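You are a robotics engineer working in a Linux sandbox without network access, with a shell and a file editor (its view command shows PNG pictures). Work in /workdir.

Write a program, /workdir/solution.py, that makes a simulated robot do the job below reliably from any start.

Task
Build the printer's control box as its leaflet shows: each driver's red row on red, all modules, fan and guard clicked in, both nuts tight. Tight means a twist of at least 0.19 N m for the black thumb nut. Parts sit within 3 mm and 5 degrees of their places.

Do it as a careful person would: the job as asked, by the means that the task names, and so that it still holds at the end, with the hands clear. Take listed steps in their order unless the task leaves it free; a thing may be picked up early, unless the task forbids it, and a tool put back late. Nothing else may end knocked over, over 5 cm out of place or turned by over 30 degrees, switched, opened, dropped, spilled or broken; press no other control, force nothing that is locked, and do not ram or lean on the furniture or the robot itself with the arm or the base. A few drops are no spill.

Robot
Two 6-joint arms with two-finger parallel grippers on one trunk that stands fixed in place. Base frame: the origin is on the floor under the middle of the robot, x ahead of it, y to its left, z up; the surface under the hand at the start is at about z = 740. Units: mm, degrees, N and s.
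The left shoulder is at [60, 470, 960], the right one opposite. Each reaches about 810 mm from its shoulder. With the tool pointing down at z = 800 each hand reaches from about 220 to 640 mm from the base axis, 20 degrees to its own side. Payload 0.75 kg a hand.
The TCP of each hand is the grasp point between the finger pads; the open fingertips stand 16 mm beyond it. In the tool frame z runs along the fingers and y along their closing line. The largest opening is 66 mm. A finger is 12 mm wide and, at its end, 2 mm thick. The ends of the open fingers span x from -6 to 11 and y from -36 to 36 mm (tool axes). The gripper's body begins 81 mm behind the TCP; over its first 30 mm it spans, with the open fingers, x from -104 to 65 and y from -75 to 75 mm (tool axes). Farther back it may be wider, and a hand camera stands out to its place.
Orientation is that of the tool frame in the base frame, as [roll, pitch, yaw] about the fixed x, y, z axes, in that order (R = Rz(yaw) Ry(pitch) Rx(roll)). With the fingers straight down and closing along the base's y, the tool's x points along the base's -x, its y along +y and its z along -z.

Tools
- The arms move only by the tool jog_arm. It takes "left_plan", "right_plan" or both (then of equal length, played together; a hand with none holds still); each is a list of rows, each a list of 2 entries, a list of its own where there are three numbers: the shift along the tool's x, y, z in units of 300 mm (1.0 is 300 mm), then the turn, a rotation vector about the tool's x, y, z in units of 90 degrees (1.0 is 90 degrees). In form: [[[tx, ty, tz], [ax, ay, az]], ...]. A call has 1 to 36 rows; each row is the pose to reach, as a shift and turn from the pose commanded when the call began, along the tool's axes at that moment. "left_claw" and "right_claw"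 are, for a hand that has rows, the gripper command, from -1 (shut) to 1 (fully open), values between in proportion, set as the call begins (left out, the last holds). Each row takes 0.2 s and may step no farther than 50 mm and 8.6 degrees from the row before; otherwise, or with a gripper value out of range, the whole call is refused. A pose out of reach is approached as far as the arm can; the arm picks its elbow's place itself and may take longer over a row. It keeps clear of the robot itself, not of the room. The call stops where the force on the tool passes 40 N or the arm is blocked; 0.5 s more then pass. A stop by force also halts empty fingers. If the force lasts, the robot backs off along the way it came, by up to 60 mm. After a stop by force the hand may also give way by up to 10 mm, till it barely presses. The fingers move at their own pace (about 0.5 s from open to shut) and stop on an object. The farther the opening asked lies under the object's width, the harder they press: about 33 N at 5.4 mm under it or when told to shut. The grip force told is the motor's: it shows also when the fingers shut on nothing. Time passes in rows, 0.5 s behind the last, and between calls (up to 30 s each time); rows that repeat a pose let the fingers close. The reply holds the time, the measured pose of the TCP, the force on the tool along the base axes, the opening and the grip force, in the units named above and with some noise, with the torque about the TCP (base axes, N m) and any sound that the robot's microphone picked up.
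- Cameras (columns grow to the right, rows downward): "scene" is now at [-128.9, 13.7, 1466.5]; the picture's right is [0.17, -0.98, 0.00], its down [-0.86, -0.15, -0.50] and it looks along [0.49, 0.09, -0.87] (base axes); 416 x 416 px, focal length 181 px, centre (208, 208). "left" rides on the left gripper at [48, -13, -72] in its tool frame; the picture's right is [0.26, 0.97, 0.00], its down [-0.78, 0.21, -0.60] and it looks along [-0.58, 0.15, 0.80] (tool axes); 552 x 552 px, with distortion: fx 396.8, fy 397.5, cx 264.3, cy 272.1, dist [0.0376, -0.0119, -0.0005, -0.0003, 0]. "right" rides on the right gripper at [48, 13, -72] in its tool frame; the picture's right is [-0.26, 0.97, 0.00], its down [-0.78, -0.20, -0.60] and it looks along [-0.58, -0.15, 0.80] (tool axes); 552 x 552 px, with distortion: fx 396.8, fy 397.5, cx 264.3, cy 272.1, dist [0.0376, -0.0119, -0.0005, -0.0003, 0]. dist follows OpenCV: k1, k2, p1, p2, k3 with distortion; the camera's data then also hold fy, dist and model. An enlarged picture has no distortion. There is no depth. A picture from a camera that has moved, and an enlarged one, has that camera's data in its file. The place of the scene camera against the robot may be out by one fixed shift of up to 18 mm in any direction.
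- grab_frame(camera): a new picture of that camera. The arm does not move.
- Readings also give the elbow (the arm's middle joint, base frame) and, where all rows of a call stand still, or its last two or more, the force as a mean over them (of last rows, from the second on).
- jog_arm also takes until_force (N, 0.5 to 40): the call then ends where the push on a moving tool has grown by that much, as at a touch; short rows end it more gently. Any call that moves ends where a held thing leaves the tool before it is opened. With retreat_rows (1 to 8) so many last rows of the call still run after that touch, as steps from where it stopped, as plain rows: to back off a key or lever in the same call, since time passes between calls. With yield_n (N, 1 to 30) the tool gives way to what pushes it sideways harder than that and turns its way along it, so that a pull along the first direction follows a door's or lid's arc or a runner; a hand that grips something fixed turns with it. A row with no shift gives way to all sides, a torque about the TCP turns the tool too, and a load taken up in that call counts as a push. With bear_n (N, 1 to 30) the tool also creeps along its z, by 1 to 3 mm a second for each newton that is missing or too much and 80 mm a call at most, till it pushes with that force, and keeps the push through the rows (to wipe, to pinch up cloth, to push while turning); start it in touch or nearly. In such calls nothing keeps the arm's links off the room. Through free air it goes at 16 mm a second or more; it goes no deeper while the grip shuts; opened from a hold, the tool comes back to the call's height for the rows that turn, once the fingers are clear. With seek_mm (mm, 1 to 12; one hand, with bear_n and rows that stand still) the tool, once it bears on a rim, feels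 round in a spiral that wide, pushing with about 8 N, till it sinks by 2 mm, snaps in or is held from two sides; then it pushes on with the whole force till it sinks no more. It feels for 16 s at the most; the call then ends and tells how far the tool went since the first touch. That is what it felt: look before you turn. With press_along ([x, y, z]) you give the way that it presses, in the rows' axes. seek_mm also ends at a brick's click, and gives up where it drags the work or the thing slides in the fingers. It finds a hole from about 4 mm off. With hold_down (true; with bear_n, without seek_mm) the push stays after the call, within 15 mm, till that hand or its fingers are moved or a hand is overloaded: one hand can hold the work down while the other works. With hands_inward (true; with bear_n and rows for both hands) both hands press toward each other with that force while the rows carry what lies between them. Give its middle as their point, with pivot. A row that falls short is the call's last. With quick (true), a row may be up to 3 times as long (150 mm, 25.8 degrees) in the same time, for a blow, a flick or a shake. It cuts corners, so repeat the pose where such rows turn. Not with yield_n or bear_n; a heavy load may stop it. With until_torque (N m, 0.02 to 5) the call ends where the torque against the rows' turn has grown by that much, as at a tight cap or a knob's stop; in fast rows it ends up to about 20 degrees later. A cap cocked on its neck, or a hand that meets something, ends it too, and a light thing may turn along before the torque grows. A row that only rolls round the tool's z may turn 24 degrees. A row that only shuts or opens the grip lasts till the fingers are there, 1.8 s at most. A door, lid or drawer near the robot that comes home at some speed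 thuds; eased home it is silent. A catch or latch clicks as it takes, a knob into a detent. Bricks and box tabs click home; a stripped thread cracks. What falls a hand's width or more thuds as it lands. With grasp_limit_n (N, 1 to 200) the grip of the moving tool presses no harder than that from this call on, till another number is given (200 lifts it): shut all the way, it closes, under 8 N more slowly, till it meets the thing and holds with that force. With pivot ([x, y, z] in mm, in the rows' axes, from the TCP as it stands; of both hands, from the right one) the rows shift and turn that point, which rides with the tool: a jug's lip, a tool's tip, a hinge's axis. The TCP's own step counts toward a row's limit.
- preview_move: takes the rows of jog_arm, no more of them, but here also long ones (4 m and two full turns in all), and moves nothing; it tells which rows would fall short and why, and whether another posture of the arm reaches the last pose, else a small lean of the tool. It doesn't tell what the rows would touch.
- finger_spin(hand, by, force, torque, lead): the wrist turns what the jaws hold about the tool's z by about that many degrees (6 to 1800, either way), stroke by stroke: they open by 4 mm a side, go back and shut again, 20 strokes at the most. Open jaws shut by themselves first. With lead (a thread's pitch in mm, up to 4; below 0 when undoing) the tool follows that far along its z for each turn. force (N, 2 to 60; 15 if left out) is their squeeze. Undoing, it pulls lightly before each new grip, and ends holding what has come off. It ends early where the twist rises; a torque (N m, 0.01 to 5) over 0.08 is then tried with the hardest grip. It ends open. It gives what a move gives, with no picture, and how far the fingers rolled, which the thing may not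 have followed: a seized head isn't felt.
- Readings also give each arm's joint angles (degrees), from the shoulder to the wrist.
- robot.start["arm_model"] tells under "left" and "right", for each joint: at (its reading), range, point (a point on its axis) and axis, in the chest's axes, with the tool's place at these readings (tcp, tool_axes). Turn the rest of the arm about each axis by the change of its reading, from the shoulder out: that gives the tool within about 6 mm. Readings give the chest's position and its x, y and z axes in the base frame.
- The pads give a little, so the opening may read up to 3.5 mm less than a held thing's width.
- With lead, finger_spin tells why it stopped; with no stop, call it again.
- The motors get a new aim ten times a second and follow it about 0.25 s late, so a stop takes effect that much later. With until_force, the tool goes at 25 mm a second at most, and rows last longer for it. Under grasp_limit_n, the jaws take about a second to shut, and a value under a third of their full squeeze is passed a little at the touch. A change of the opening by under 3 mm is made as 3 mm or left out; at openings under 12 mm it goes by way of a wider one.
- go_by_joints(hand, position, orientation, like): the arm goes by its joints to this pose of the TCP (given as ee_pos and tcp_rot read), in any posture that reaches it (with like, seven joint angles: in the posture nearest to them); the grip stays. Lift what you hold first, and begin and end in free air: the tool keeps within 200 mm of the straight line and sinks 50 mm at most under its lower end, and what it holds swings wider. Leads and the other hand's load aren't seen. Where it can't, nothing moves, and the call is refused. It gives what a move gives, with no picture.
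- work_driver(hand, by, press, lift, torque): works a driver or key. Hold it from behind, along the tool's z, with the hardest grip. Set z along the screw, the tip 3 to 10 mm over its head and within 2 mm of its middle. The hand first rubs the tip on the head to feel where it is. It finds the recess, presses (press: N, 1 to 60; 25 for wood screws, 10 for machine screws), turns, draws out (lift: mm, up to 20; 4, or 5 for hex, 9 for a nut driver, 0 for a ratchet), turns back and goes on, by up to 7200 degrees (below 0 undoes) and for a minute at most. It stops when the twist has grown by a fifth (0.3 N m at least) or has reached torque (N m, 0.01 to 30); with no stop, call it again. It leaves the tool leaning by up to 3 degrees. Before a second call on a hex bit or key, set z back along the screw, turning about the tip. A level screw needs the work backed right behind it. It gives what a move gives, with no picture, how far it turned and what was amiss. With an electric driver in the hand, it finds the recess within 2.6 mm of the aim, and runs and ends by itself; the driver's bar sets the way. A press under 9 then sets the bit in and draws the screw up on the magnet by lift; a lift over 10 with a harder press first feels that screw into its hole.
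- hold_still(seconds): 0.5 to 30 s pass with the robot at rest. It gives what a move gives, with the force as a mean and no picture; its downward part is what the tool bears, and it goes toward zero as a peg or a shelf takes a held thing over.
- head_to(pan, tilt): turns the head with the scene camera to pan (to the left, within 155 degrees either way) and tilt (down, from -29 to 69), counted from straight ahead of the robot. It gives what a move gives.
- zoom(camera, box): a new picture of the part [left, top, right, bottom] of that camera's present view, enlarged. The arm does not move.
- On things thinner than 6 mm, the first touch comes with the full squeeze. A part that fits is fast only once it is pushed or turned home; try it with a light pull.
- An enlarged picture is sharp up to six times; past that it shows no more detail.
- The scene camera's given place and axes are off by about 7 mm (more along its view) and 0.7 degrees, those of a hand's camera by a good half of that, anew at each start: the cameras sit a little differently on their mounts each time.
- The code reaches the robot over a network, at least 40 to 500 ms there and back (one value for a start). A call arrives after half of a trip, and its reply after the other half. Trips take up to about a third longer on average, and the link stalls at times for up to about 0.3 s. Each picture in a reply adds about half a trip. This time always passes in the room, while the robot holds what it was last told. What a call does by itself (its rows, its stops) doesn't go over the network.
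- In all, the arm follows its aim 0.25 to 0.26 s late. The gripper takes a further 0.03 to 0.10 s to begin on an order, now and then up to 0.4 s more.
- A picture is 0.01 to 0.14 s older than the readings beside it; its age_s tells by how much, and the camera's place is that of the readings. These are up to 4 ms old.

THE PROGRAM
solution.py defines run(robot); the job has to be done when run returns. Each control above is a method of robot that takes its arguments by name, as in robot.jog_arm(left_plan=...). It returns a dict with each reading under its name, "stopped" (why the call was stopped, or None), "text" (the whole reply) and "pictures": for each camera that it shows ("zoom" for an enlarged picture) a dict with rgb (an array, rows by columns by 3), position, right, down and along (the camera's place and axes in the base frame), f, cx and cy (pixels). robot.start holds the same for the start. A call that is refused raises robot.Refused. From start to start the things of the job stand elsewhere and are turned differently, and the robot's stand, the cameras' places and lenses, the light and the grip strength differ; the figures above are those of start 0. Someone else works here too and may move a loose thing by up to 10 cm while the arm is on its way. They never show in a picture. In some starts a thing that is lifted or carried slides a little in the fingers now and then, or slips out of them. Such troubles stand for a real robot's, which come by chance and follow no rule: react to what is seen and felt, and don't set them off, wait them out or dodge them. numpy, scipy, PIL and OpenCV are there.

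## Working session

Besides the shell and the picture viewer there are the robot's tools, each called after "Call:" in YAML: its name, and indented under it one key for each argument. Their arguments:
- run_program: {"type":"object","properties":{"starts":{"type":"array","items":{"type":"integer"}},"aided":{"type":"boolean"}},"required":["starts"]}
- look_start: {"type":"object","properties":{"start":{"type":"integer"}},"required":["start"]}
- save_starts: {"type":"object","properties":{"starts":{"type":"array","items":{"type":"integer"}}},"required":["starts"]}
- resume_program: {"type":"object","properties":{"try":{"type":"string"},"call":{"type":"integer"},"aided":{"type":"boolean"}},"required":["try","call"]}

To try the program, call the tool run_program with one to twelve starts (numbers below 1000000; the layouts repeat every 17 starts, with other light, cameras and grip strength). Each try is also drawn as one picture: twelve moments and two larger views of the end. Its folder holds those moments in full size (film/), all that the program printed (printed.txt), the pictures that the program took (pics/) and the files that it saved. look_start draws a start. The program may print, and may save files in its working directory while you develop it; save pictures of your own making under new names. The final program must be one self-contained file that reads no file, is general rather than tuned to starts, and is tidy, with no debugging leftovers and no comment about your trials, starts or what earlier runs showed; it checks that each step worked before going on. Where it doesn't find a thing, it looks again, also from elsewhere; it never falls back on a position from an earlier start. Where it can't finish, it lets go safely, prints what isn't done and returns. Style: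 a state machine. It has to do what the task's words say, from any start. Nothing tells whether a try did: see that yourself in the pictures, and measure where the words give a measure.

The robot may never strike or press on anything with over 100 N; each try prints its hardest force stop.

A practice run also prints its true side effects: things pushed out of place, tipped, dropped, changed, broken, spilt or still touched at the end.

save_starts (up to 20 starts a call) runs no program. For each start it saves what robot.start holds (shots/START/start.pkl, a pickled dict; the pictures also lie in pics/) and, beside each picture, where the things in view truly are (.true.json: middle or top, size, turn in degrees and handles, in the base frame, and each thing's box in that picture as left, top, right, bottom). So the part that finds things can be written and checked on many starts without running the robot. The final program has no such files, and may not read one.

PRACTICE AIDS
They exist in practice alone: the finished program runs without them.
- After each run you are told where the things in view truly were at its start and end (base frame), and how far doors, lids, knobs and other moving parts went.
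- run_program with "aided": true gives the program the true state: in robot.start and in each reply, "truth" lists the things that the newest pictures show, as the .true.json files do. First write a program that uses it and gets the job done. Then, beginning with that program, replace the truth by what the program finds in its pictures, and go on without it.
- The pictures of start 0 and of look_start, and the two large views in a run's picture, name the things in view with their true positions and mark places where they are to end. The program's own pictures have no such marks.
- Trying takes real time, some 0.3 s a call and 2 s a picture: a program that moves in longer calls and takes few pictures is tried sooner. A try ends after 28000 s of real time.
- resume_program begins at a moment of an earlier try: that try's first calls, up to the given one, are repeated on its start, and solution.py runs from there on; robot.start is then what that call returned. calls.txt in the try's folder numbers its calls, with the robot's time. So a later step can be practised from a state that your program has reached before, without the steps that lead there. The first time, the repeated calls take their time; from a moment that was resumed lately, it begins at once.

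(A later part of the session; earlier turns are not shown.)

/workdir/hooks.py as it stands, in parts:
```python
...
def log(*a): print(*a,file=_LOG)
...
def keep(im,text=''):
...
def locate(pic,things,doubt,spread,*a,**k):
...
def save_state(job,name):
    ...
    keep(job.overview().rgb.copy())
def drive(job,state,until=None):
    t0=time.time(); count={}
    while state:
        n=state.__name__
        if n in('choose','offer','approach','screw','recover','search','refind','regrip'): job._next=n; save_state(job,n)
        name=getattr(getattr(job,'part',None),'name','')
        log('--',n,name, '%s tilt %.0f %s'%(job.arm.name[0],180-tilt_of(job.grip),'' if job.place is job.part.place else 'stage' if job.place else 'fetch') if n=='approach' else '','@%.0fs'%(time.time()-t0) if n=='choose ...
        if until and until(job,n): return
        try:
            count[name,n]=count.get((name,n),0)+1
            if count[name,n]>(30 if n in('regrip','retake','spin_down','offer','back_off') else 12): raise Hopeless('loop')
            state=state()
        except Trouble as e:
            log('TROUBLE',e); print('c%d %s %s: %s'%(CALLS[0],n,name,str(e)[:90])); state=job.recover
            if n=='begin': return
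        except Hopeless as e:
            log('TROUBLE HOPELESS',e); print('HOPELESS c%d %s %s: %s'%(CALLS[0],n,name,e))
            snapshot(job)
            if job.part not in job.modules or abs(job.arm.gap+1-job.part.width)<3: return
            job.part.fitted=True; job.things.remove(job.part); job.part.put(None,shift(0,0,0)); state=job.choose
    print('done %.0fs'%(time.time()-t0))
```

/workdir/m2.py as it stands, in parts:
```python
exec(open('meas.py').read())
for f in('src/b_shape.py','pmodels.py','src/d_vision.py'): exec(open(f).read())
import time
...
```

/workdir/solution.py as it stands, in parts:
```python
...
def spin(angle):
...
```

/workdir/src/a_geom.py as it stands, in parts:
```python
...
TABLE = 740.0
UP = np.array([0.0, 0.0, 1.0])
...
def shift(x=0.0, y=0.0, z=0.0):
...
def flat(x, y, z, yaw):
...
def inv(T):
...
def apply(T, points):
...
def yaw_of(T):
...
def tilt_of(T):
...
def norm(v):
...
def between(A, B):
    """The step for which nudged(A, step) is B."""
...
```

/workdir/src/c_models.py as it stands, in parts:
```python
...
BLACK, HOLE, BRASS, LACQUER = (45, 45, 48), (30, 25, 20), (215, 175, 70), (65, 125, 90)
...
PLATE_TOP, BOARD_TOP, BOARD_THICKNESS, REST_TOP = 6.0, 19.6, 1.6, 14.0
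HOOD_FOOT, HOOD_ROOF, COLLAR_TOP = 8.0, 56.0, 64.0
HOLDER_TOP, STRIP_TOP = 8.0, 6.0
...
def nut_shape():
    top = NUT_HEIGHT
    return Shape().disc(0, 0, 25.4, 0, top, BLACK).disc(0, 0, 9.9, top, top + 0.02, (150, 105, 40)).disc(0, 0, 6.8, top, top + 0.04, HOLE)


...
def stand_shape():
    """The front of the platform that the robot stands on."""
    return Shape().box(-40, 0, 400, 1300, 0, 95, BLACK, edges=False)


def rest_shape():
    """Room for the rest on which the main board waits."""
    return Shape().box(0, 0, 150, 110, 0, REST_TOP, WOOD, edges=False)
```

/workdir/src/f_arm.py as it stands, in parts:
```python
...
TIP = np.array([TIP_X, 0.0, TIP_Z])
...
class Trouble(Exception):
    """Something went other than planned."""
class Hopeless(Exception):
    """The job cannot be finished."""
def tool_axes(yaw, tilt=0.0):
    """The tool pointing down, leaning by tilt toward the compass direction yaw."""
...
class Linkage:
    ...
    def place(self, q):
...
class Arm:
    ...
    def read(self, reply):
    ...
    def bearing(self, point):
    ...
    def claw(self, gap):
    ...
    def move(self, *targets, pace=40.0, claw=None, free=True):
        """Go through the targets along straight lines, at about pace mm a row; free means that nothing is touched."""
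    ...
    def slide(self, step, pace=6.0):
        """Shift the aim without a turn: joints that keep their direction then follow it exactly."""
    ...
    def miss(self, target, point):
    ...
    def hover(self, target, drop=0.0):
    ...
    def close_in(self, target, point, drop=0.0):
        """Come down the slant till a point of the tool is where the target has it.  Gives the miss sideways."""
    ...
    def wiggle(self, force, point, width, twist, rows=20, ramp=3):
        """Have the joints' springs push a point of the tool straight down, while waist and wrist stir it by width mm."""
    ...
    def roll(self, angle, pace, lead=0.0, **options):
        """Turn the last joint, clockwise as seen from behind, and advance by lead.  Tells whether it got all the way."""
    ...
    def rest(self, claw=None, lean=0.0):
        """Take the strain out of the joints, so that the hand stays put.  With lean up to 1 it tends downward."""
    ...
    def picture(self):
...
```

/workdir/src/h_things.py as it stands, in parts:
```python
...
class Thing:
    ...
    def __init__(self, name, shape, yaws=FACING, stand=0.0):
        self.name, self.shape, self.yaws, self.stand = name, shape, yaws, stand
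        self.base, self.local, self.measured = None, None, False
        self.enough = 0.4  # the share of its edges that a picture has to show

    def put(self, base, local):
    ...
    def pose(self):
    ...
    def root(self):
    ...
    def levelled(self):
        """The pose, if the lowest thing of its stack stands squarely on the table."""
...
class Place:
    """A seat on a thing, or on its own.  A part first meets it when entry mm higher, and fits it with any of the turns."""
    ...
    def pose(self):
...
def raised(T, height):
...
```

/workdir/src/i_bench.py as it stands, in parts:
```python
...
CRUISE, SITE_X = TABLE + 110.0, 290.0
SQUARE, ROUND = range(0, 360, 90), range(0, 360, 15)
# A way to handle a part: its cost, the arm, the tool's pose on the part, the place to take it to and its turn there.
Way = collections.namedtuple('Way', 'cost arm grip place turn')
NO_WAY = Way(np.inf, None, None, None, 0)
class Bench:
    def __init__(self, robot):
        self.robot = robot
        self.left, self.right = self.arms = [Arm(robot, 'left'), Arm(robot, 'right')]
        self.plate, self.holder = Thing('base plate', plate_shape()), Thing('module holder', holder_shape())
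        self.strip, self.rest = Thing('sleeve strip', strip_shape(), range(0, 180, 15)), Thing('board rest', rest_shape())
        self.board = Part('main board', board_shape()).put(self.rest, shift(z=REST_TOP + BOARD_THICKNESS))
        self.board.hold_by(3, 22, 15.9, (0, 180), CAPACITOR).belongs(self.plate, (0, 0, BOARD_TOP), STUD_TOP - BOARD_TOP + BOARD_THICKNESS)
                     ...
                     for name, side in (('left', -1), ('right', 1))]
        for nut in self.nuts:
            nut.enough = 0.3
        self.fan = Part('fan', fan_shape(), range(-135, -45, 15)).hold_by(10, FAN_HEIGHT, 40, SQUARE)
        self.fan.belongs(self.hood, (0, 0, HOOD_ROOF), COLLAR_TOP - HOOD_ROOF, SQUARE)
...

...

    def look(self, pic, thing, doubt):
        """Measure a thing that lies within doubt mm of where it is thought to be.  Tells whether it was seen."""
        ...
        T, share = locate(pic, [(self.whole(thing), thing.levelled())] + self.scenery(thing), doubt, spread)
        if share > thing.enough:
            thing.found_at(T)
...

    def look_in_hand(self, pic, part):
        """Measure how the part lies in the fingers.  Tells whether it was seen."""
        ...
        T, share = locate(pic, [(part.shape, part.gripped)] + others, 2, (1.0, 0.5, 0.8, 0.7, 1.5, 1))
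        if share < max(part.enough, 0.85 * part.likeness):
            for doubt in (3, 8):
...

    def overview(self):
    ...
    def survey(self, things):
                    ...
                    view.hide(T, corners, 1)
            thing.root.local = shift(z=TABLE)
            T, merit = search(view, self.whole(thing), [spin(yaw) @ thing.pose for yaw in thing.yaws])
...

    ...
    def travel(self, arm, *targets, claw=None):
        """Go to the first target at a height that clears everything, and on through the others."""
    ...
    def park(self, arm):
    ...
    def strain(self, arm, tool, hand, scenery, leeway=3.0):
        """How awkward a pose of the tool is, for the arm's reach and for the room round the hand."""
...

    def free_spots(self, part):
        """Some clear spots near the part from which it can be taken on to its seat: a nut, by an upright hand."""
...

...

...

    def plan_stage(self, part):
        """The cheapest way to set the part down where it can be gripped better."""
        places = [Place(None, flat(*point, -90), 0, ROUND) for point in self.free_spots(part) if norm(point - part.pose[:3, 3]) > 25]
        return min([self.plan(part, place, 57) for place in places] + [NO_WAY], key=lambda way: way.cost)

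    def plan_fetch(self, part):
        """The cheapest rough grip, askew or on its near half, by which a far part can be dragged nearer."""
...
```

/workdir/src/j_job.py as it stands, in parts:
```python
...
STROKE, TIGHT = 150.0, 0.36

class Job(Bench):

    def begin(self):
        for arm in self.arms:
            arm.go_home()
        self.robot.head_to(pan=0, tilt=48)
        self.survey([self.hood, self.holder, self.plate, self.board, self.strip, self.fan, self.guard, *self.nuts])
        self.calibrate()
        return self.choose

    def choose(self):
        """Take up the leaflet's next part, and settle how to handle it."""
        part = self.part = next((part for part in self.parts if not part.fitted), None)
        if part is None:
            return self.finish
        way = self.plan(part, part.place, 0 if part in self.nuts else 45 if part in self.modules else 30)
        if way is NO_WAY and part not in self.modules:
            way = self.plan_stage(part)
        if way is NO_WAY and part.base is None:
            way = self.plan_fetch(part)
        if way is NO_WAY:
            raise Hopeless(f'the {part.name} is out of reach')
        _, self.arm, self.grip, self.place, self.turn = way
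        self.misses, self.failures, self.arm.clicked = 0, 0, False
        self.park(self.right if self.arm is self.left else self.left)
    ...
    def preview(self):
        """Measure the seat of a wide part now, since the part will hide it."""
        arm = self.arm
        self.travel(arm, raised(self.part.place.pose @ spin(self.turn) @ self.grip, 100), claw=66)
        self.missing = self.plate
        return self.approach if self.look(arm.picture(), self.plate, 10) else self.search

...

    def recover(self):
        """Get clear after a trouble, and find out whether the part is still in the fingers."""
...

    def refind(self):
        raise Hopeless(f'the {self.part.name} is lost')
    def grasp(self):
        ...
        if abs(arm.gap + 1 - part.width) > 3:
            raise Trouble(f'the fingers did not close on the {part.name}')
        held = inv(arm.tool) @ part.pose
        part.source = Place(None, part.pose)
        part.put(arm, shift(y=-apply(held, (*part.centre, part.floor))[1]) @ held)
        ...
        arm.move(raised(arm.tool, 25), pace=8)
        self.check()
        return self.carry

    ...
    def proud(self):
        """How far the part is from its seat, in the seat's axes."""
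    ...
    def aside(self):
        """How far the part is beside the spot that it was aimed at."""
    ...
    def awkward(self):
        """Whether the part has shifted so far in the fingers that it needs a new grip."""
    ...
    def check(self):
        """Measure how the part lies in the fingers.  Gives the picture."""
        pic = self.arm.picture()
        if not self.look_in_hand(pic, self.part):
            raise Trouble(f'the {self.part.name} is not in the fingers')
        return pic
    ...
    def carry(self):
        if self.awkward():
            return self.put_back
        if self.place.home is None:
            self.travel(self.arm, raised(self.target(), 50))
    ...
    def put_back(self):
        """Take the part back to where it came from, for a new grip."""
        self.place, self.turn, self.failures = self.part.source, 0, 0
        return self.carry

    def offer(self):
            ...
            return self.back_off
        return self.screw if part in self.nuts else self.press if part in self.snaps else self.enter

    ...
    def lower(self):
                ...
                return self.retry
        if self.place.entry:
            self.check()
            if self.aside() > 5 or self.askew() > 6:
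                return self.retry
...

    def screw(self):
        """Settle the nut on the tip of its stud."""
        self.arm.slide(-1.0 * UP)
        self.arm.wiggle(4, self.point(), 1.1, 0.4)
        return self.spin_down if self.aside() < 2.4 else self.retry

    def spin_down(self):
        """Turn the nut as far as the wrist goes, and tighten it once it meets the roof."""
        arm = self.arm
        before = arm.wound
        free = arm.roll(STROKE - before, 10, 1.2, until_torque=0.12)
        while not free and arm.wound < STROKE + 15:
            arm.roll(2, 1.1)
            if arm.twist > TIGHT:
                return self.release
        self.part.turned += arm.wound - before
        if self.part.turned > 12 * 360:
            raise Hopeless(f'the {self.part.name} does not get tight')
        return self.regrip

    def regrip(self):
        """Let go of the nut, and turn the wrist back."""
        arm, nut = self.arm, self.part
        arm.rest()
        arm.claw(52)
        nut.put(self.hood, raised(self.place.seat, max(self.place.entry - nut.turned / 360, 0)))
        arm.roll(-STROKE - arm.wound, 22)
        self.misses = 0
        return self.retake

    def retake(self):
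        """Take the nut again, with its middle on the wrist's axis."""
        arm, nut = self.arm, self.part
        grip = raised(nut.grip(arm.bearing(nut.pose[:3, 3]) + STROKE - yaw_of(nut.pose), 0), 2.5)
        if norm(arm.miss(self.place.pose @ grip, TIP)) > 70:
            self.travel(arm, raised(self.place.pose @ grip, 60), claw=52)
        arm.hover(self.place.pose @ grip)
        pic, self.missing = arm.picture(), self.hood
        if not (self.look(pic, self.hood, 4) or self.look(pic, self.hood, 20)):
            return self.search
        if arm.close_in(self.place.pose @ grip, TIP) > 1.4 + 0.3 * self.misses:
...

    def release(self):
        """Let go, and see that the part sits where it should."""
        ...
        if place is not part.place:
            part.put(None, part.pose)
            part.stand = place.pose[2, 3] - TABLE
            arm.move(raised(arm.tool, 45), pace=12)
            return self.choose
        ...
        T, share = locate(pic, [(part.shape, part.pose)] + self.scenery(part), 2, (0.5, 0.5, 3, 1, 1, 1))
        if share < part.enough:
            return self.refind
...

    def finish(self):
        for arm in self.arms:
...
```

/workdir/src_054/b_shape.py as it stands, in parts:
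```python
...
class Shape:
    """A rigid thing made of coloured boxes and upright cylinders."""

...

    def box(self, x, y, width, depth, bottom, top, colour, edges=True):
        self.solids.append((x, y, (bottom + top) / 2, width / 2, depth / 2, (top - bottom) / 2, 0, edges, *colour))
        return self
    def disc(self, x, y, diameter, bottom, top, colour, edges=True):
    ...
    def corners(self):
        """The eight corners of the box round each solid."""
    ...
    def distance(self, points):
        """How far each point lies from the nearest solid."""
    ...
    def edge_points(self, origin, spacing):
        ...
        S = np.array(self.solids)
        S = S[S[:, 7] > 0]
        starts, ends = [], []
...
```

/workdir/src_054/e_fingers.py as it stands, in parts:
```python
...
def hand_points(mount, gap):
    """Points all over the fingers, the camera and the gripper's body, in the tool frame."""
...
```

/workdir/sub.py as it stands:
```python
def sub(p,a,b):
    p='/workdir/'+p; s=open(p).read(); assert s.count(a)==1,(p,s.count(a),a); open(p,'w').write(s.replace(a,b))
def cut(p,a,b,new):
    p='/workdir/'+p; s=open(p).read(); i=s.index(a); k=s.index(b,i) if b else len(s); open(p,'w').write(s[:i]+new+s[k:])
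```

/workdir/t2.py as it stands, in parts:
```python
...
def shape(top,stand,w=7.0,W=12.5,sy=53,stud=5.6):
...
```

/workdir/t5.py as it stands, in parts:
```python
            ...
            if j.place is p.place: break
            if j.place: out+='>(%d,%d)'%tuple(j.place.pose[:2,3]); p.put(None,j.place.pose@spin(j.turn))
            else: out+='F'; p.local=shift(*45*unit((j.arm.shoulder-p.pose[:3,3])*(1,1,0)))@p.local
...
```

```bash
cd /workdir && python - <<'E'
from sub import *
p='src/b_shape.py'
sub(p,'''    """A rigid thing made of coloured boxes and upright cylinders."""''','''    """A rigid thing made of coloured boxes and upright cylinders.  A rough solid's edges hold only from that far away."""''')
sub(p,'''colour, edges=True):
        self.solids.append((x, y, (bottom + top) / 2, width / 2, depth / 2, (top - bottom) / 2, 0, edges, *colour))''','''colour, rough=0):
        self.solids.append((x, y, (bottom + top) / 2, width / 2, depth / 2, (top - bottom) / 2, 0, rough, *colour))''')
sub(p,'''colour, edges=True):
        self.solids.append((x, y, (bottom + top) / 2, diameter / 2, diameter / 2, (top - bottom) / 2, 1, edges, *colour))''','''colour, rough=0):
        self.solids.append((x, y, (bottom + top) / 2, diameter / 2, diameter / 2, (top - bottom) / 2, 1, rough, *colour))''')
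sub(p,'S = S[S[:, 7] > 0]','S = S[S[:, 7] < norm(origin)]')
p='src/c_models.py'
sub(p,'BLACK, edges=False)','BLACK, rough=np.inf)'); sub(p,'WOOD, edges=False)','WOOD, rough=np.inf)')
sub(p,'8.0, 56.0, 64.0','7.5, 55.7, 64.0')
sub(p,'disc(0, 0, 25.4, 0, top, BLACK).disc(0, 0, 9.9, top, top + 0.02, (150, 105, 40)).disc(0, 0, 6.8, top, top + 0.04, HOLE)','disc(0, 0, 25, 0, top, BLACK, rough=400).disc(0, 0, 9.67, top, top + 0.02, (170, 125, 45)).disc(0, 0, 6.57, top, top + 0.04, HOLE)')
p='src/i_bench.py'
sub(p,'''        for nut in self.nuts:
            nut.enough = 0.3
''','')
sub(p,'''    def look(self, pic''','''    def level(self):
        """Take everything to stand squarely, whatever the last pictures made of it."""
        for thing in self.things:
            if thing.base is None:
                thing.local = thing.levelled()

    def look(self, pic''')
s=open(p).read().replace('thing.enough','ENOUGH').replace('part.enough','ENOUGH'); open(p,'w').write(s)
sub(p,'SQUARE, ROUND =','ENOUGH = 0.4  # the share of a thing\'s edges that a picture has to show\nSQUARE, ROUND =')
sub('src/h_things.py','''        self.enough = 0.4  # the share of its edges that a picture has to show
''','')
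cut(p,'    def free_spots(','    def plan_stage(','''    def clear_spots(self, part):
        """Spots on the table with room for the part and the fingers, the nearest first."""
        points = np.array([(x, y, TABLE) for x in range(270, 660, 30) for y in range(-240, 360, 30)])
        room = np.min([shape.distance(apply(inv(T), points)) for shape, T in self.scenery(part)], axis=0)
        return sorted(points[room > 45 + 1.4 * np.abs(part.shape.corners()[..., :2]).max()], key=lambda point: norm(point - part.pose[:3, 3]))

    def handy_spots(self, part):
        """Some clear spots from which the part can be taken on to its seat: a nut, by an upright hand."""
        def spare(arm, point):
            return arm.spare(pose(point, tool_axes(0)))

        def handy(points):
            return [point for point in points if norm(point - part.pose[:3, 3]) > 25
                    and max(spare(arm, point) for arm in arms) > (15 if part in self.nuts else -30)]

        seat = part.place.pose[:3, 3]
        arms = [arm for arm in self.arms if spare(arm, seat) > min(max(spare(other, seat) for other in self.arms) - 1, 15)]
        roof = apply(self.hood.pose, [(x, y, HOOD_ROOF) for x in (-48, 48) for y in (-42, 42)])
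        return handy(self.clear_spots(part))[:12:2] + handy(roof) * (part in self.nuts)

''')
sub(p,'for point in self.free_spots(part) if norm(point - part.pose[:3, 3]) > 25]','for point in self.handy_spots(part)]')
sub(p,'''    def plan_fetch(''','''    def plan_rest(self, part):
        """The cheapest way to set the held part down on the table."""
        arm, scenery = part.base, self.scenery(part)
        hand, grip = hand_points(arm.mount, 66)[::3], inv(part.gripped)
        ways = [Way(self.strain(arm, raised(flat(*point, turn) @ grip, 10), hand, scenery) + 0.1 * k, arm, grip, Place(None, flat(*point, 0)), turn)
                for k, point in enumerate(self.clear_spots(part)[::3]) for turn in range(0, 360, 30)]
        return min([NO_WAY] + ways, key=lambda way: way.cost)

    def plan_fetch(''')

p='src/j_job.py'
sub(p,'''class Job(Bench):

''','''class Job(Bench):

    def __init__(self, robot):
        super().__init__(robot)
        self.part, self.arm, self.place = self.board, self.left, None
        self.visits, self.blind, self.quitting = collections.Counter(), False, False

    def advance(self, state):
        """Run one state, and give the next."""
        self.visits[self.part, state] += 1
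        try:
            if self.visits[self.part, state] > 24 and not self.quitting:
                raise Hopeless(f'the {self.part.name} has had too many tries')
            return state()
        except (Trouble, self.robot.Refused) as trouble:
            print(f'{self.part.name}: {trouble}')
            if self.quitting:
                return self.report if state == self.finish else self.finish
            return self.begin if state == self.begin else self.recover
        except Hopeless as reason:
            print(f'Giving up: {reason}.')
            return self.finish if self.quitting else self.give_up

''')
sub(p,'''        part = self.part = next((part for part in self.parts if not part.fitted), None)
        if part is None:
            return self.finish
''','''        if self.quitting or self.guard.fitted:
            return self.finish
        part = self.part = next(part for part in self.parts if not part.fitted)
        self.level()
''')
sub(p,'self.misses, self.failures, self.arm.clicked = 0, 0, False','self.misses, self.failures, self.blind, self.arm.clicked = 0, 0, False, False')
cut(p,'    def recover(','    def refind(','''    def holding(self):
        """Whether the fingers are shut on a part that is free to be carried."""
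        return self.part.base is self.arm and self.arm.gap > 2.5 and not self.part.turned

    def clear_seat(self):
        """Lift the held part off whatever it was being put on."""
        near = self.place and norm(self.proud()[:2]) < 15
        self.arm.rest()
        self.arm.move(raised(self.arm.tool, max(self.place.entry - self.proud()[2], 0) + 18 if near else 20), pace=8)

    def recover(self):
        """Get clear after a trouble, and find out whether the part is still in the fingers."""
        arm, part = self.arm, self.part
        arm.rest()
        if self.holding():
            self.clear_seat()
            return self.carry if self.look_in_hand(arm.picture(), part) else self.set_down
        arm.claw(part.opening)
        arm.move(raised(arm.tool, 45), pace=12)
        if part.turned:
            return self.regrip
        return self.refind if part.base is arm else self.choose

    def set_down(self):
        """Put the held part down by feel, however it lies in the fingers."""
        way = NO_WAY if self.part in self.wide else self.plan_rest(self.part)
        self.place, self.turn = (self.part.source, 0) if way is NO_WAY else (way.place, way.turn)
        self.failures, self.blind = 0, True
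        return self.carry

''')
sub(p,'''        if not self.look_in_hand(pic, self.part):
            raise Trouble(f'the {self.part.name} is not in the fingers')''','''        if not (self.look_in_hand(pic, self.part) or self.blind):
            raise Trouble('it is not seen in the fingers')''')
sub(p,'''            raise Trouble(f'the fingers did not close on the {part.name}')''','''            raise Trouble('the fingers did not close on it')''')
sub(p,'''        if self.awkward():
            return self.put_back
        if self.place.home is None:''','''        if self.awkward():
            return self.put_back
        if self.place.home is None:''')
sub(p,'''        """Take the part back to where it came from, for a new grip."""
''','''        """Take the part back to where it came from, for a new grip."""
        if self.part in self.sleeves:
            return self.set_down
''')
sub(p,'part.source = Place(None, part.pose)','part.source = Place(self.holder, part.local, part.place.entry) if part.base is self.holder else Place(None, part.pose)')
sub(p,'''        return self.screw if part in self.nuts else self.press if part in self.snaps else self.enter''','''        return self.screw if part in self.nuts else self.press if part in self.snaps and self.place is part.place else self.enter''')
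sub(p,'''        arm = self.arm
        arm.rest()
        arm.move(raised(arm.tool, max(self.place.entry - self.proud()[2], 0) + 18), pace=8)
        return self.put_back''','''        self.clear_seat()
        return self.put_back''')
sub(p,'''                self.check()
                seen =''','''                self.look_in_hand(self.arm.picture(), self.part)
                seen =''')
sub(p,'''        if self.place.entry:
            self.check()
''','''        if self.place.entry:
            self.look_in_hand(arm.picture(), part)
''')
cut(p,'    def screw(','    def release(','''    def screw(self):
        """Stir the nut on the tip of its stud till it drops over it."""
        self.arm.slide(-1.0 * UP)
        for width in (1.1, 2.0):
            self.arm.wiggle(4, self.point(), width, 0.4, 30)
            sunk = self.place.entry - self.proud()[2]
            if sunk > 1.5:
                break
        return self.spin_down if 1.0 - 0.25 * self.failures < sunk < 4.5 and self.aside() < 3.5 else self.retry

    def spin_down(self):
        """Turn the nut as far as the wrist goes, and tighten it once it meets the roof."""
        arm, nut = self.arm, self.part
        start, nut.turned = arm.wound - nut.turned, max(nut.turned, 1)
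        if not arm.roll(STROKE - arm.wound, 10, (STROKE - arm.wound) / 250, until_torque=0.12):
            for _ in range(8):
                arm.roll(2, 1.1)
                if arm.twist > TIGHT and arm.wound - start > 3.5 * 360:
                    return self.release
                if arm.twist > 1.5 * TIGHT:
                    raise Trouble('it binds on its thread')
        nut.turned = arm.wound - start
        if nut.turned > 10 * 360:
            raise Hopeless(f'the {nut.name} does not get tight')
        return self.spin_down if arm.wound < STROKE - 30 else self.regrip

    def regrip(self):
        """Let go of the nut, and turn the wrist back."""
        arm, nut = self.arm, self.part
        arm.rest()
        arm.claw(52)
        nut.put(self.hood, raised(self.place.seat, max(self.place.entry - 1.8 - nut.turned / 360, 0)))
        arm.roll(-STROKE - arm.wound, 22)
        self.misses = 0
        return self.retake

    def retake(self):
        """Take the nut again, with its middle on the wrist's axis."""
        arm, nut = self.arm, self.part
        grip = raised(nut.grip(arm.bearing(nut.pose[:3, 3]) + STROKE - yaw_of(nut.pose), 0), 2.5)
        if norm(arm.miss(self.place.pose @ grip, TIP)) > 70:
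            self.travel(arm, raised(self.place.pose @ grip, 60), claw=52)
        arm.hover(self.place.pose @ grip)
        pic, self.missing = arm.picture(), self.hood
        placed = self.look(pic, self.hood, 4) or self.look(pic, self.hood, 20)
        T, share = locate(pic, [(nut.shape, nut.pose)] + self.scenery(nut), 4, (2, 2, 1, 0.5, 0.5, 0.1))
        off = between(nut.pose, T)[:2]
        if share < ENOUGH or norm(off) > 3:
            return self.refind if placed else self.search
        if arm.close_in(shift(*off) @ self.place.pose @ grip, TIP) > 1.4 + 0.3 * self.misses:
            self.misses += 1
            return self.retake
        arm.rest(claw=0, lean=0.7)
        if abs(arm.gap + 1 - nut.width) > 3:
            raise Trouble('the fingers did not close on it')
        nut.put(arm, inv(arm.tool) @ T)
        return self.spin_down

''')
sub(p,'''            part.put(None, part.pose)
            part.stand = place.pose[2, 3] - TABLE
''','''            part.put(place.home, place.seat if place.home else part.pose)
            part.stand = place.pose[2, 3] - TABLE
''')
sub(p,'share < part.enough:','share < 0.6 * ENOUGH:')
cut(p,'    def finish(',None,'''    def give_up(self):
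        self.quitting = True
        if not self.holding():
            return self.finish
        self.clear_seat()
        return self.set_down

    def finish(self):
        """Open the hands and take them away."""
        for arm in self.arms:
            if arm.gap < self.part.opening - 3:
                arm.rest()
                arm.claw(self.part.opening)
            self.park(arm)
        return self.report

    def report(self):
        left = [part.name for part in self.parts if not part.fitted]
        print('Not done: ' + ', '.join(left) + '.' if left else 'The control box is built.')


def run(robot):
    job = Job(robot)
    state = job.begin
    while state:
        state = job.advance(state)
''')
cut('hooks.py','def drive(',None,'''_print=print
def print(*a): _print('c%d'%CALLS[0],*a); log('TROUBLE',*a)
def drive(job,state,until=None):
    t0=time.time()
    while state:
        n=state.__name__
        if n in('choose','offer','approach','screw','recover','search','refind','regrip','retake'): job._next=n; save_state(job,n)
        name=job.part.name
        log('--',n,name, '%s tilt %.0f %s'%(job.arm.name[0],180-tilt_of(job.grip),'' if job.place is job.part.place else 'stage' if job.place else 'fetch') if n=='approach' else '','@%.0fs'%(time.time()-t0) if n=='choose' else '')
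        if until and until(job,n): return
        if n=='give_up':
            try: keep(job.arm.picture().rgb.copy())
            except Exception: pass
            if job.part in job.modules and not job.holding():
                job.arm.claw(66); job.park(job.arm); keep(job.overview().rgb.copy())
                job.part.fitted=True; job.things.remove(job.part); job.part.put(None,shift(0,0,0)); state=job.choose; continue
        state=job.advance(state)
    _print('done %.0fs'%(time.time()-t0))
''')
E
sed -i 's/if count\[name,n\].*//' hooks.py; ./B && python s1.py 2>&1 | tail -5; head -20 s1.py
```

```text
                             ~~~~~~~~~^^^^^^^^^^^^^^^^^^^^^^^^^^^^^^^^^^^^^^^^^^^^^^^^^^^^^^^^^^^^^^^^^^
    return _nx.concatenate(arrs, 0, dtype=dtype, casting=casting)
           ~~~~~~~~~~~~~~~^^^^^^^^^^^^^^^^^^^^^^^^^^^^^^^^^^^^^^^
ValueError: need at least one array to concatenate
exec(open('dev.py').read())
K=[('vented hood',hood_shape(),740,range(-135,-44,15)),('main board',board_shape(),755.6,range(-135,-44,15)),('steel base plate',plate_shape(),740,range(-135,-44,15)),
('holder',holder_shape(),740,range(-135,-44,15)),('strip',strip_shape(),740,range(0,180,15)),('cooling fan',fan_shape(),740,range(0,90,15)),('fan guard',guard_shape(),740,range(0,90,15)),('nut',nut_shape(),740,[0]),('nut',nut_shape(),740,[0])]
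ims=[];R={}
for s in map(int,sys.argv[1:]):
    f=sorted(glob.glob(f'runs/00[67]_start{s}/survey.pkl'))[-1]; P,TR=pickle.load(open(f,'rb'))
    t0=time.time(); V=top_view([Picture(p,camera_pose(p)) for p in P[1:]]); im=V.rgb.copy(); txt=''
    for n,S,z,yaws in K:
        DBG.clear(); T,m=search(V,S,[flat(0,0,z,a) for a in yaws])
        other=max([d[4] for d in DBG if norm((d[0]-T)[:2,3])>20]+[0]); b=[d for d in DBG if d[4]==m][0]
        txt+=' %s %.2f(%.1f %.1f %.1f)/%.2f'%(n.split()[-1],m,*b[1:4],other)
        overlay(V,[(S,T)],im=im,spacing=2); [V.hide(T,c,1) for c in S.corners()]; R.setdefault(s,[]).append((n,T))
    print(s,txt,'%.1fs'%(time.time()-t0)); ims.append(im[120:760,:])
cv2.imwrite('pics/m.png',np.vstack([np.hstack(ims[i:i+2]) for i in range(0,min(4,len(ims))//2*2,2)])[...,::-1])
pickle.dump(R,open('found.pkl','wb'))
```

```bash
cd /workdir && python - <<'E'
from sub import *
sub('src/i_bench.py','thing.root.local = shift(z=TABLE)','thing.root.local = shift(z=TABLE + thing.root.stand)')
E
./B; python t5.py 10 | cut -c1-250
```

```text
10  l0 (y32 sw15 yaw-87) r18 r12 r3 r0 r0 r0 r0 r9 r0 r0 r9 r0 r30 r39>(450,30)l6 l9 r15>(334,-13)XX r48>(334,-13)XX l30 l48Fl45>(540,90)l21 60s
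```

Call:
run_program:
  starts: [34,44]

```text
start 34: the program crashed; ended at 0 s after 0 calls; force stops 0; side effects: none; picture: runs/057_start34/film.png
truly, at the start (base frame, mm): steel base plate middle [487.0, 72.0, 775.0], turned -87.0 degrees; main board middle [472.0, 343.0, 766.0], turned -94.0 degrees; vented hood middle [635.0, 305.0, 772.0], turned -86.0 degrees; spacer sleeve middle [614.0, -47.0, 766.0], turned 107.0 degrees; motor driver middle [478.0, -81.0, 761.0], turned -69.0 degrees; motor driver middle [492.0, -118.0, 761.0], turned -69.0 degrees; motor driver middle [521.0, -193.0, 761.0], turned -69.0 degrees; motor driver middle [478.0, -209.0, 761.0], turned -69.0 degrees; radio module middle [435.0, -97.0, 757.0], turned -69.0 degrees; heat sink middle [449.0, -135.0, 758.0], turned -69.0 degrees; heater relay middle [464.0, -172.0, 759.0], turned -69.0 degrees; terminal block middle [392.0, -114.0, 759.0], turned -69.0 degrees; terminal block middle [406.0, -151.0, 759.0], turned -69.0 degrees; red blade fuse middle [421.0, -189.0, 760.0], turned -69.0 degrees; yellow blade fuse middle [435.0, -226.0, 760.0], turned -69.0 degrees; cooling fan middle [663.0, 136.0, 750.0], turned -88.0 degrees
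truly, at the end (base frame, mm): steel base plate middle [487.0, 72.0, 775.0], turned -87.0 degrees; main board middle [472.0, 343.0, 766.0], turned -94.0 degrees; vented hood middle [635.0, 305.0, 772.0], turned -86.0 degrees; spacer sleeve middle [614.0, -47.0, 766.0], turned 107.0 degrees; motor driver middle [478.0, -81.0, 761.0], turned -69.0 degrees; motor driver middle [492.0, -118.0, 761.0], turned -69.0 degrees; motor driver middle [521.0, -193.0, 761.0], turned -69.0 degrees; motor driver middle [478.0, -209.0, 761.0], turned -69.0 degrees; radio module middle [435.0, -97.0, 757.0], turned -69.0 degrees; heat sink middle [449.0, -135.0, 758.0], turned -69.0 degrees; heater relay middle [464.0, -172.0, 759.0], turned -69.0 degrees; terminal block middle [392.0, -114.0, 759.0], turned -69.0 degrees; terminal block middle [406.0, -151.0, 759.0], turned -69.0 degrees; red blade fuse middle [421.0, -189.0, 760.0], turned -69.0 degrees; yellow blade fuse middle [435.0, -226.0, 760.0], turned -69.0 degrees; cooling fan middle [663.0, 136.0, 750.0], turned -88.0 degrees
Traceback (most recent call last):
  File "solution.py", line 1888, in run
    job=JOB[0]=Job(Counting(robot)); drive(job,job.begin,globals().get('UNTIL'))
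                                     ~~~~~^^^^^^^^^^^^^^^^^^^^^^^^^^^^^^^^^^^^^^
  File "solution.py", line 1876, in drive
    log('--',n,name, '%s tilt %.0f %s'%(job.arm.name[0],180-tilt_of(job.grip),'' if job.place is job.part.place else 'stage' if job.place else 'fetch') if n=='approach' else '','@%.0fs'%(time.time()-t0) if n=='choose' else '')
    ~~~^^^^^^^^^^^^^^^^^^^^^^^^^^^^^^^^^^^^^^^^^^^^^^^^^^^^^^^^^^^^^^^^^^^^^^^^^^^^^^^^^^^^^^^^^^^^^^^^^^^^^^^^^^^^^^^^^^^^^^^^^^^^^^^^^^^^^^^^^^^^^^^^^^^^^^^^^^^^^^^^^^^^^^^^^^^^^^^^^^^^^^^^^^^^^^^^^^^^^^^^^^^^^^^^^^^^^^^^^^^
  File "solution.py", line 1799, in log
    def log(*a): print(*a,file=_LOG)
                 ~~~~~^^^^^^^^^^^^^^
TypeError: print() got an unexpected keyword argument 'file'

start 44: the program crashed; ended at 0 s after 0 calls; force stops 0; side effects: none; picture: runs/057_start44/film.png
truly, at the start (base frame, mm): steel base plate middle [479.0, 74.0, 775.0], turned -93.0 degrees; main board middle [391.0, 338.0, 766.0], turned -61.0 degrees; vented hood middle [642.0, 315.0, 772.0], turned -90.0 degrees; spacer sleeve middle [605.0, -36.0, 766.0], turned 101.0 degrees; spacer sleeve middle [615.0, -87.0, 766.0], turned 101.0 degrees; motor driver middle [472.0, -103.0, 761.0], turned -72.0 degrees; motor driver middle [497.0, -179.0, 761.0], turned -72.0 degrees; motor driver middle [509.0, -217.0, 761.0], turned -72.0 degrees; motor driver middle [466.0, -231.0, 761.0], turned -72.0 degrees; radio module middle [429.0, -117.0, 757.0], turned -72.0 degrees; heat sink middle [441.0, -155.0, 758.0], turned -72.0 degrees; heater relay middle [453.0, -193.0, 759.0], turned -72.0 degrees; terminal block middle [385.0, -131.0, 759.0], turned -72.0 degrees; terminal block middle [397.0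, -169.0, 759.0], turned -72.0 degrees; red blade fuse middle [410.0, -207.0, 760.0], turned -72.0 degrees; yellow blade fuse middle [422.0, -245.0, 760.0], turned -72.0 degrees
truly, at the end (base frame, mm): steel base plate middle [479.0, 74.0, 775.0], turned -93.0 degrees; main board middle [391.0, 338.0, 766.0], turned -61.0 degrees; vented hood middle [642.0, 315.0, 772.0], turned -90.0 degrees; spacer sleeve middle [605.0, -36.0, 766.0], turned 101.0 degrees; spacer sleeve middle [615.0, -87.0, 766.0], turned 101.0 degrees; motor driver middle [472.0, -103.0, 761.0], turned -72.0 degrees; motor driver middle [497.0, -179.0, 761.0], turned -72.0 degrees; motor driver middle [509.0, -217.0, 761.0], turned -72.0 degrees; motor driver middle [466.0, -231.0, 761.0], turned -72.0 degrees; radio module middle [429.0, -117.0, 757.0], turned -72.0 degrees; heat sink middle [441.0, -155.0, 758.0], turned -72.0 degrees; heater relay middle [453.0, -193.0, 759.0], turned -72.0 degrees; terminal block middle [385.0, -131.0, 759.0], turned -72.0 degrees; terminal block middle [397.0, -169.0, 759.0], turned -72.0 degrees; red blade fuse middle [410.0, -207.0, 760.0], turned -72.0 degrees; yellow blade fuse middle [422.0, -245.0, 760.0], turned -72.0 degrees
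Traceback (most recent call last):
  File "solution.py", line 1888, in run
    job=JOB[0]=Job(Counting(robot)); drive(job,job.begin,globals().get('UNTIL'))
                                     ~~~~~^^^^^^^^^^^^^^^^^^^^^^^^^^^^^^^^^^^^^^
  File "solution.py", line 1876, in drive
    log('--',n,name, '%s tilt %.0f %s'%(job.arm.name[0],180-tilt_of(job.grip),'' if job.place is job.part.place else 'stage' if job.place else 'fetch') if n=='approach' else '','@%.0fs'%(time.time()-t0) if n=='choose' else '')
    ~~~^^^^^^^^^^^^^^^^^^^^^^^^^^^^^^^^^^^^^^^^^^^^^^^^^^^^^^^^^^^^^^^^^^^^^^^^^^^^^^^^^^^^^^^^^^^^^^^^^^^^^^^^^^^^^^^^^^^^^^^^^^^^^^^^^^^^^^^^^^^^^^^^^^^^^^^^^^^^^^^^^^^^^^^^^^^^^^^^^^^^^^^^^^^^^^^^^^^^^^^^^^^^^^^^^^^^^^^^^^^
  File "solution.py", line 1799, in log
    def log(*a): print(*a,file=_LOG)
                 ~~~~~^^^^^^^^^^^^^^
TypeError: print() got an unexpected keyword argument 'file'
```

```bash
cd /workdir && python - <<'E'
from sub import *
sub('hooks.py','def log(*a): print(*a,file=_LOG)','import builtins\ndef log(*a): builtins.print(*a,file=_LOG)')
sub('hooks.py','_print=print','_print=builtins.print')
sub('t5.py','p.put(None,j.place.pose@spin(j.turn))','p.put(None,j.place.pose@spin(j.turn)); p.stand=j.place.pose[2,3]-TABLE')
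E
./B; python t5.py 10 | cut -c1-250; python -m pyflakes solution.py 2>&1 | head
```

```text
10  l0 (y32 sw15 yaw-87) r18 r12 r3 r0 r0 r0 r0 r9 r0 r0 r9 r0 r30 r39>(450,30)l6 l9 r15>(334,-13)l0 r48>(334,-13)r0 l30 l48Fl45>(540,90)l21 8s
python3.13: No module named pyflakes
```

Call:
run_program:
  starts: [34,44]

```text
start 34: the program ran to its end; ended at 1557 s after 827 calls; force stops 0; side effects: none; picture: runs/058_start34/film.png
truly, at the start (base frame, mm): steel base plate middle [487.0, 72.0, 775.0], turned -87.0 degrees; main board middle [472.0, 343.0, 766.0], turned -94.0 degrees; vented hood middle [635.0, 305.0, 772.0], turned -86.0 degrees; spacer sleeve middle [614.0, -47.0, 766.0], turned 107.0 degrees; motor driver middle [478.0, -81.0, 761.0], turned -69.0 degrees; motor driver middle [492.0, -118.0, 761.0], turned -69.0 degrees; motor driver middle [521.0, -193.0, 761.0], turned -69.0 degrees; motor driver middle [478.0, -209.0, 761.0], turned -69.0 degrees; radio module middle [435.0, -97.0, 757.0], turned -69.0 degrees; heat sink middle [449.0, -135.0, 758.0], turned -69.0 degrees; heater relay middle [464.0, -172.0, 759.0], turned -69.0 degrees; terminal block middle [392.0, -114.0, 759.0], turned -69.0 degrees; terminal block middle [406.0, -151.0, 759.0], turned -69.0 degrees; red blade fuse middle [421.0, -189.0, 760.0], turned -69.0 degrees; yellow blade fuse middle [435.0, -226.0, 760.0], turned -69.0 degrees; cooling fan middle [663.0, 136.0, 750.0], turned -88.0 degrees
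truly, at the end (base frame, mm): steel base plate middle [293.0, 56.0, 775.0], turned -82.0 degrees; main board middle [293.0, 56.0, 770.0], turned -82.0 degrees; vented hood middle [293.0, 56.0, 780.0], turned -82.0 degrees; spacer sleeve middle [304.0, -23.0, 780.0], turned 148.0 degrees; motor driver middle [327.0, 119.0, 774.0], turned -81.0 degrees; motor driver middle [331.0, 90.0, 774.0], turned -81.0 degrees; radio module middle [288.0, 97.0, 770.0], turned -82.0 degrees; heat sink middle [293.0, 56.0, 771.0], turned -81.0 degrees; terminal block middle [243.0, 111.0, 772.0], turned -81.0 degrees; cooling fan middle [663.0, 136.0, 750.0], turned -88.0 degrees; fan guard middle [625.0, 24.0, 745.0], turned -76.0 degrees; black thumb nut middle [297.0, 239.0, 747.0], turned -165.0 degrees; poppy pane middle [433.0, -430.0, 792.0], turned -90.0 degrees; poppy pane middle [469.0, -430.0, 792.0], turned -90.0 degrees; poppy pane middle [505.0, -430.0, 792.0], turned -90.0 degrees; lantern base middle [485.0, -590.0, 760.0], turned -90.0 degrees
c812 Giving up: the left nut has had too many tries.
c827 Not done: left nut, right nut, fan, fan guard.
done 2237s

start 44: the program ran to its end; ended at 1879 s after 890 calls; force stops 0; side effects: none; picture: runs/058_start44/film.png
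truly, at the start (base frame, mm): steel base plate middle [479.0, 74.0, 775.0], turned -93.0 degrees; main board middle [391.0, 338.0, 766.0], turned -61.0 degrees; vented hood middle [642.0, 315.0, 772.0], turned -90.0 degrees; spacer sleeve middle [605.0, -36.0, 766.0], turned 101.0 degrees; spacer sleeve middle [615.0, -87.0, 766.0], turned 101.0 degrees; motor driver middle [472.0, -103.0, 761.0], turned -72.0 degrees; motor driver middle [497.0, -179.0, 761.0], turned -72.0 degrees; motor driver middle [509.0, -217.0, 761.0], turned -72.0 degrees; motor driver middle [466.0, -231.0, 761.0], turned -72.0 degrees; radio module middle [429.0, -117.0, 757.0], turned -72.0 degrees; heat sink middle [441.0, -155.0, 758.0], turned -72.0 degrees; heater relay middle [453.0, -193.0, 759.0], turned -72.0 degrees; terminal block middle [385.0, -131.0, 759.0], turned -72.0 degrees; terminal block middle [397.0, -169.0, 759.0], turned -72.0 degrees; red blade fuse middle [410.0, -207.0, 760.0], turned -72.0 degrees; yellow blade fuse middle [422.0, -245.0, 760.0], turned -72.0 degrees
truly, at the end (base frame, mm): steel base plate middle [314.0, 117.0, 775.0], turned -100.0 degrees; main board middle [314.0, 118.0, 770.0], turned -100.0 degrees; vented hood middle [315.0, 117.0, 780.0], turned -100.0 degrees; spacer sleeve middle [301.0, 39.0, 780.0], turned 128.0 degrees; spacer sleeve middle [328.0, 196.0, 780.0], turned 129.0 degrees; terminal block middle [283.0, 186.0, 772.0], turned -100.0 degrees; cooling fan middle [625.0, 115.0, 750.0], turned -60.0 degrees; fan guard middle [644.0, 44.0, 745.0], turned -89.0 degrees; black thumb nut middle [692.0, -118.0, 747.0], turned 77.0 degrees; black thumb nut middle [486.0, 200.0, 747.0], turned 131.0 degrees; poppy pane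 middle [433.0, -430.0, 792.0], turned -90.0 degrees; poppy pane middle [469.0, -430.0, 792.0], turned -90.0 degrees; board rest middle [391.0, 338.0, 747.0], turned -61.0 degrees; poppy pane middle [505.0, -430.0, 792.0], turned -90.0 degrees; lantern base middle [485.0, -590.0, 760.0], turned -90.0 degrees; folded yellow t-shirt middle [382.0, 785.0, 771.0], turned -89.0 degrees
c600 hood: it is not seen in the fingers
c874 Giving up: the left nut has had too many tries.
c890 Not done: left nut, right nut, fan, fan guard.
done 2477s
```

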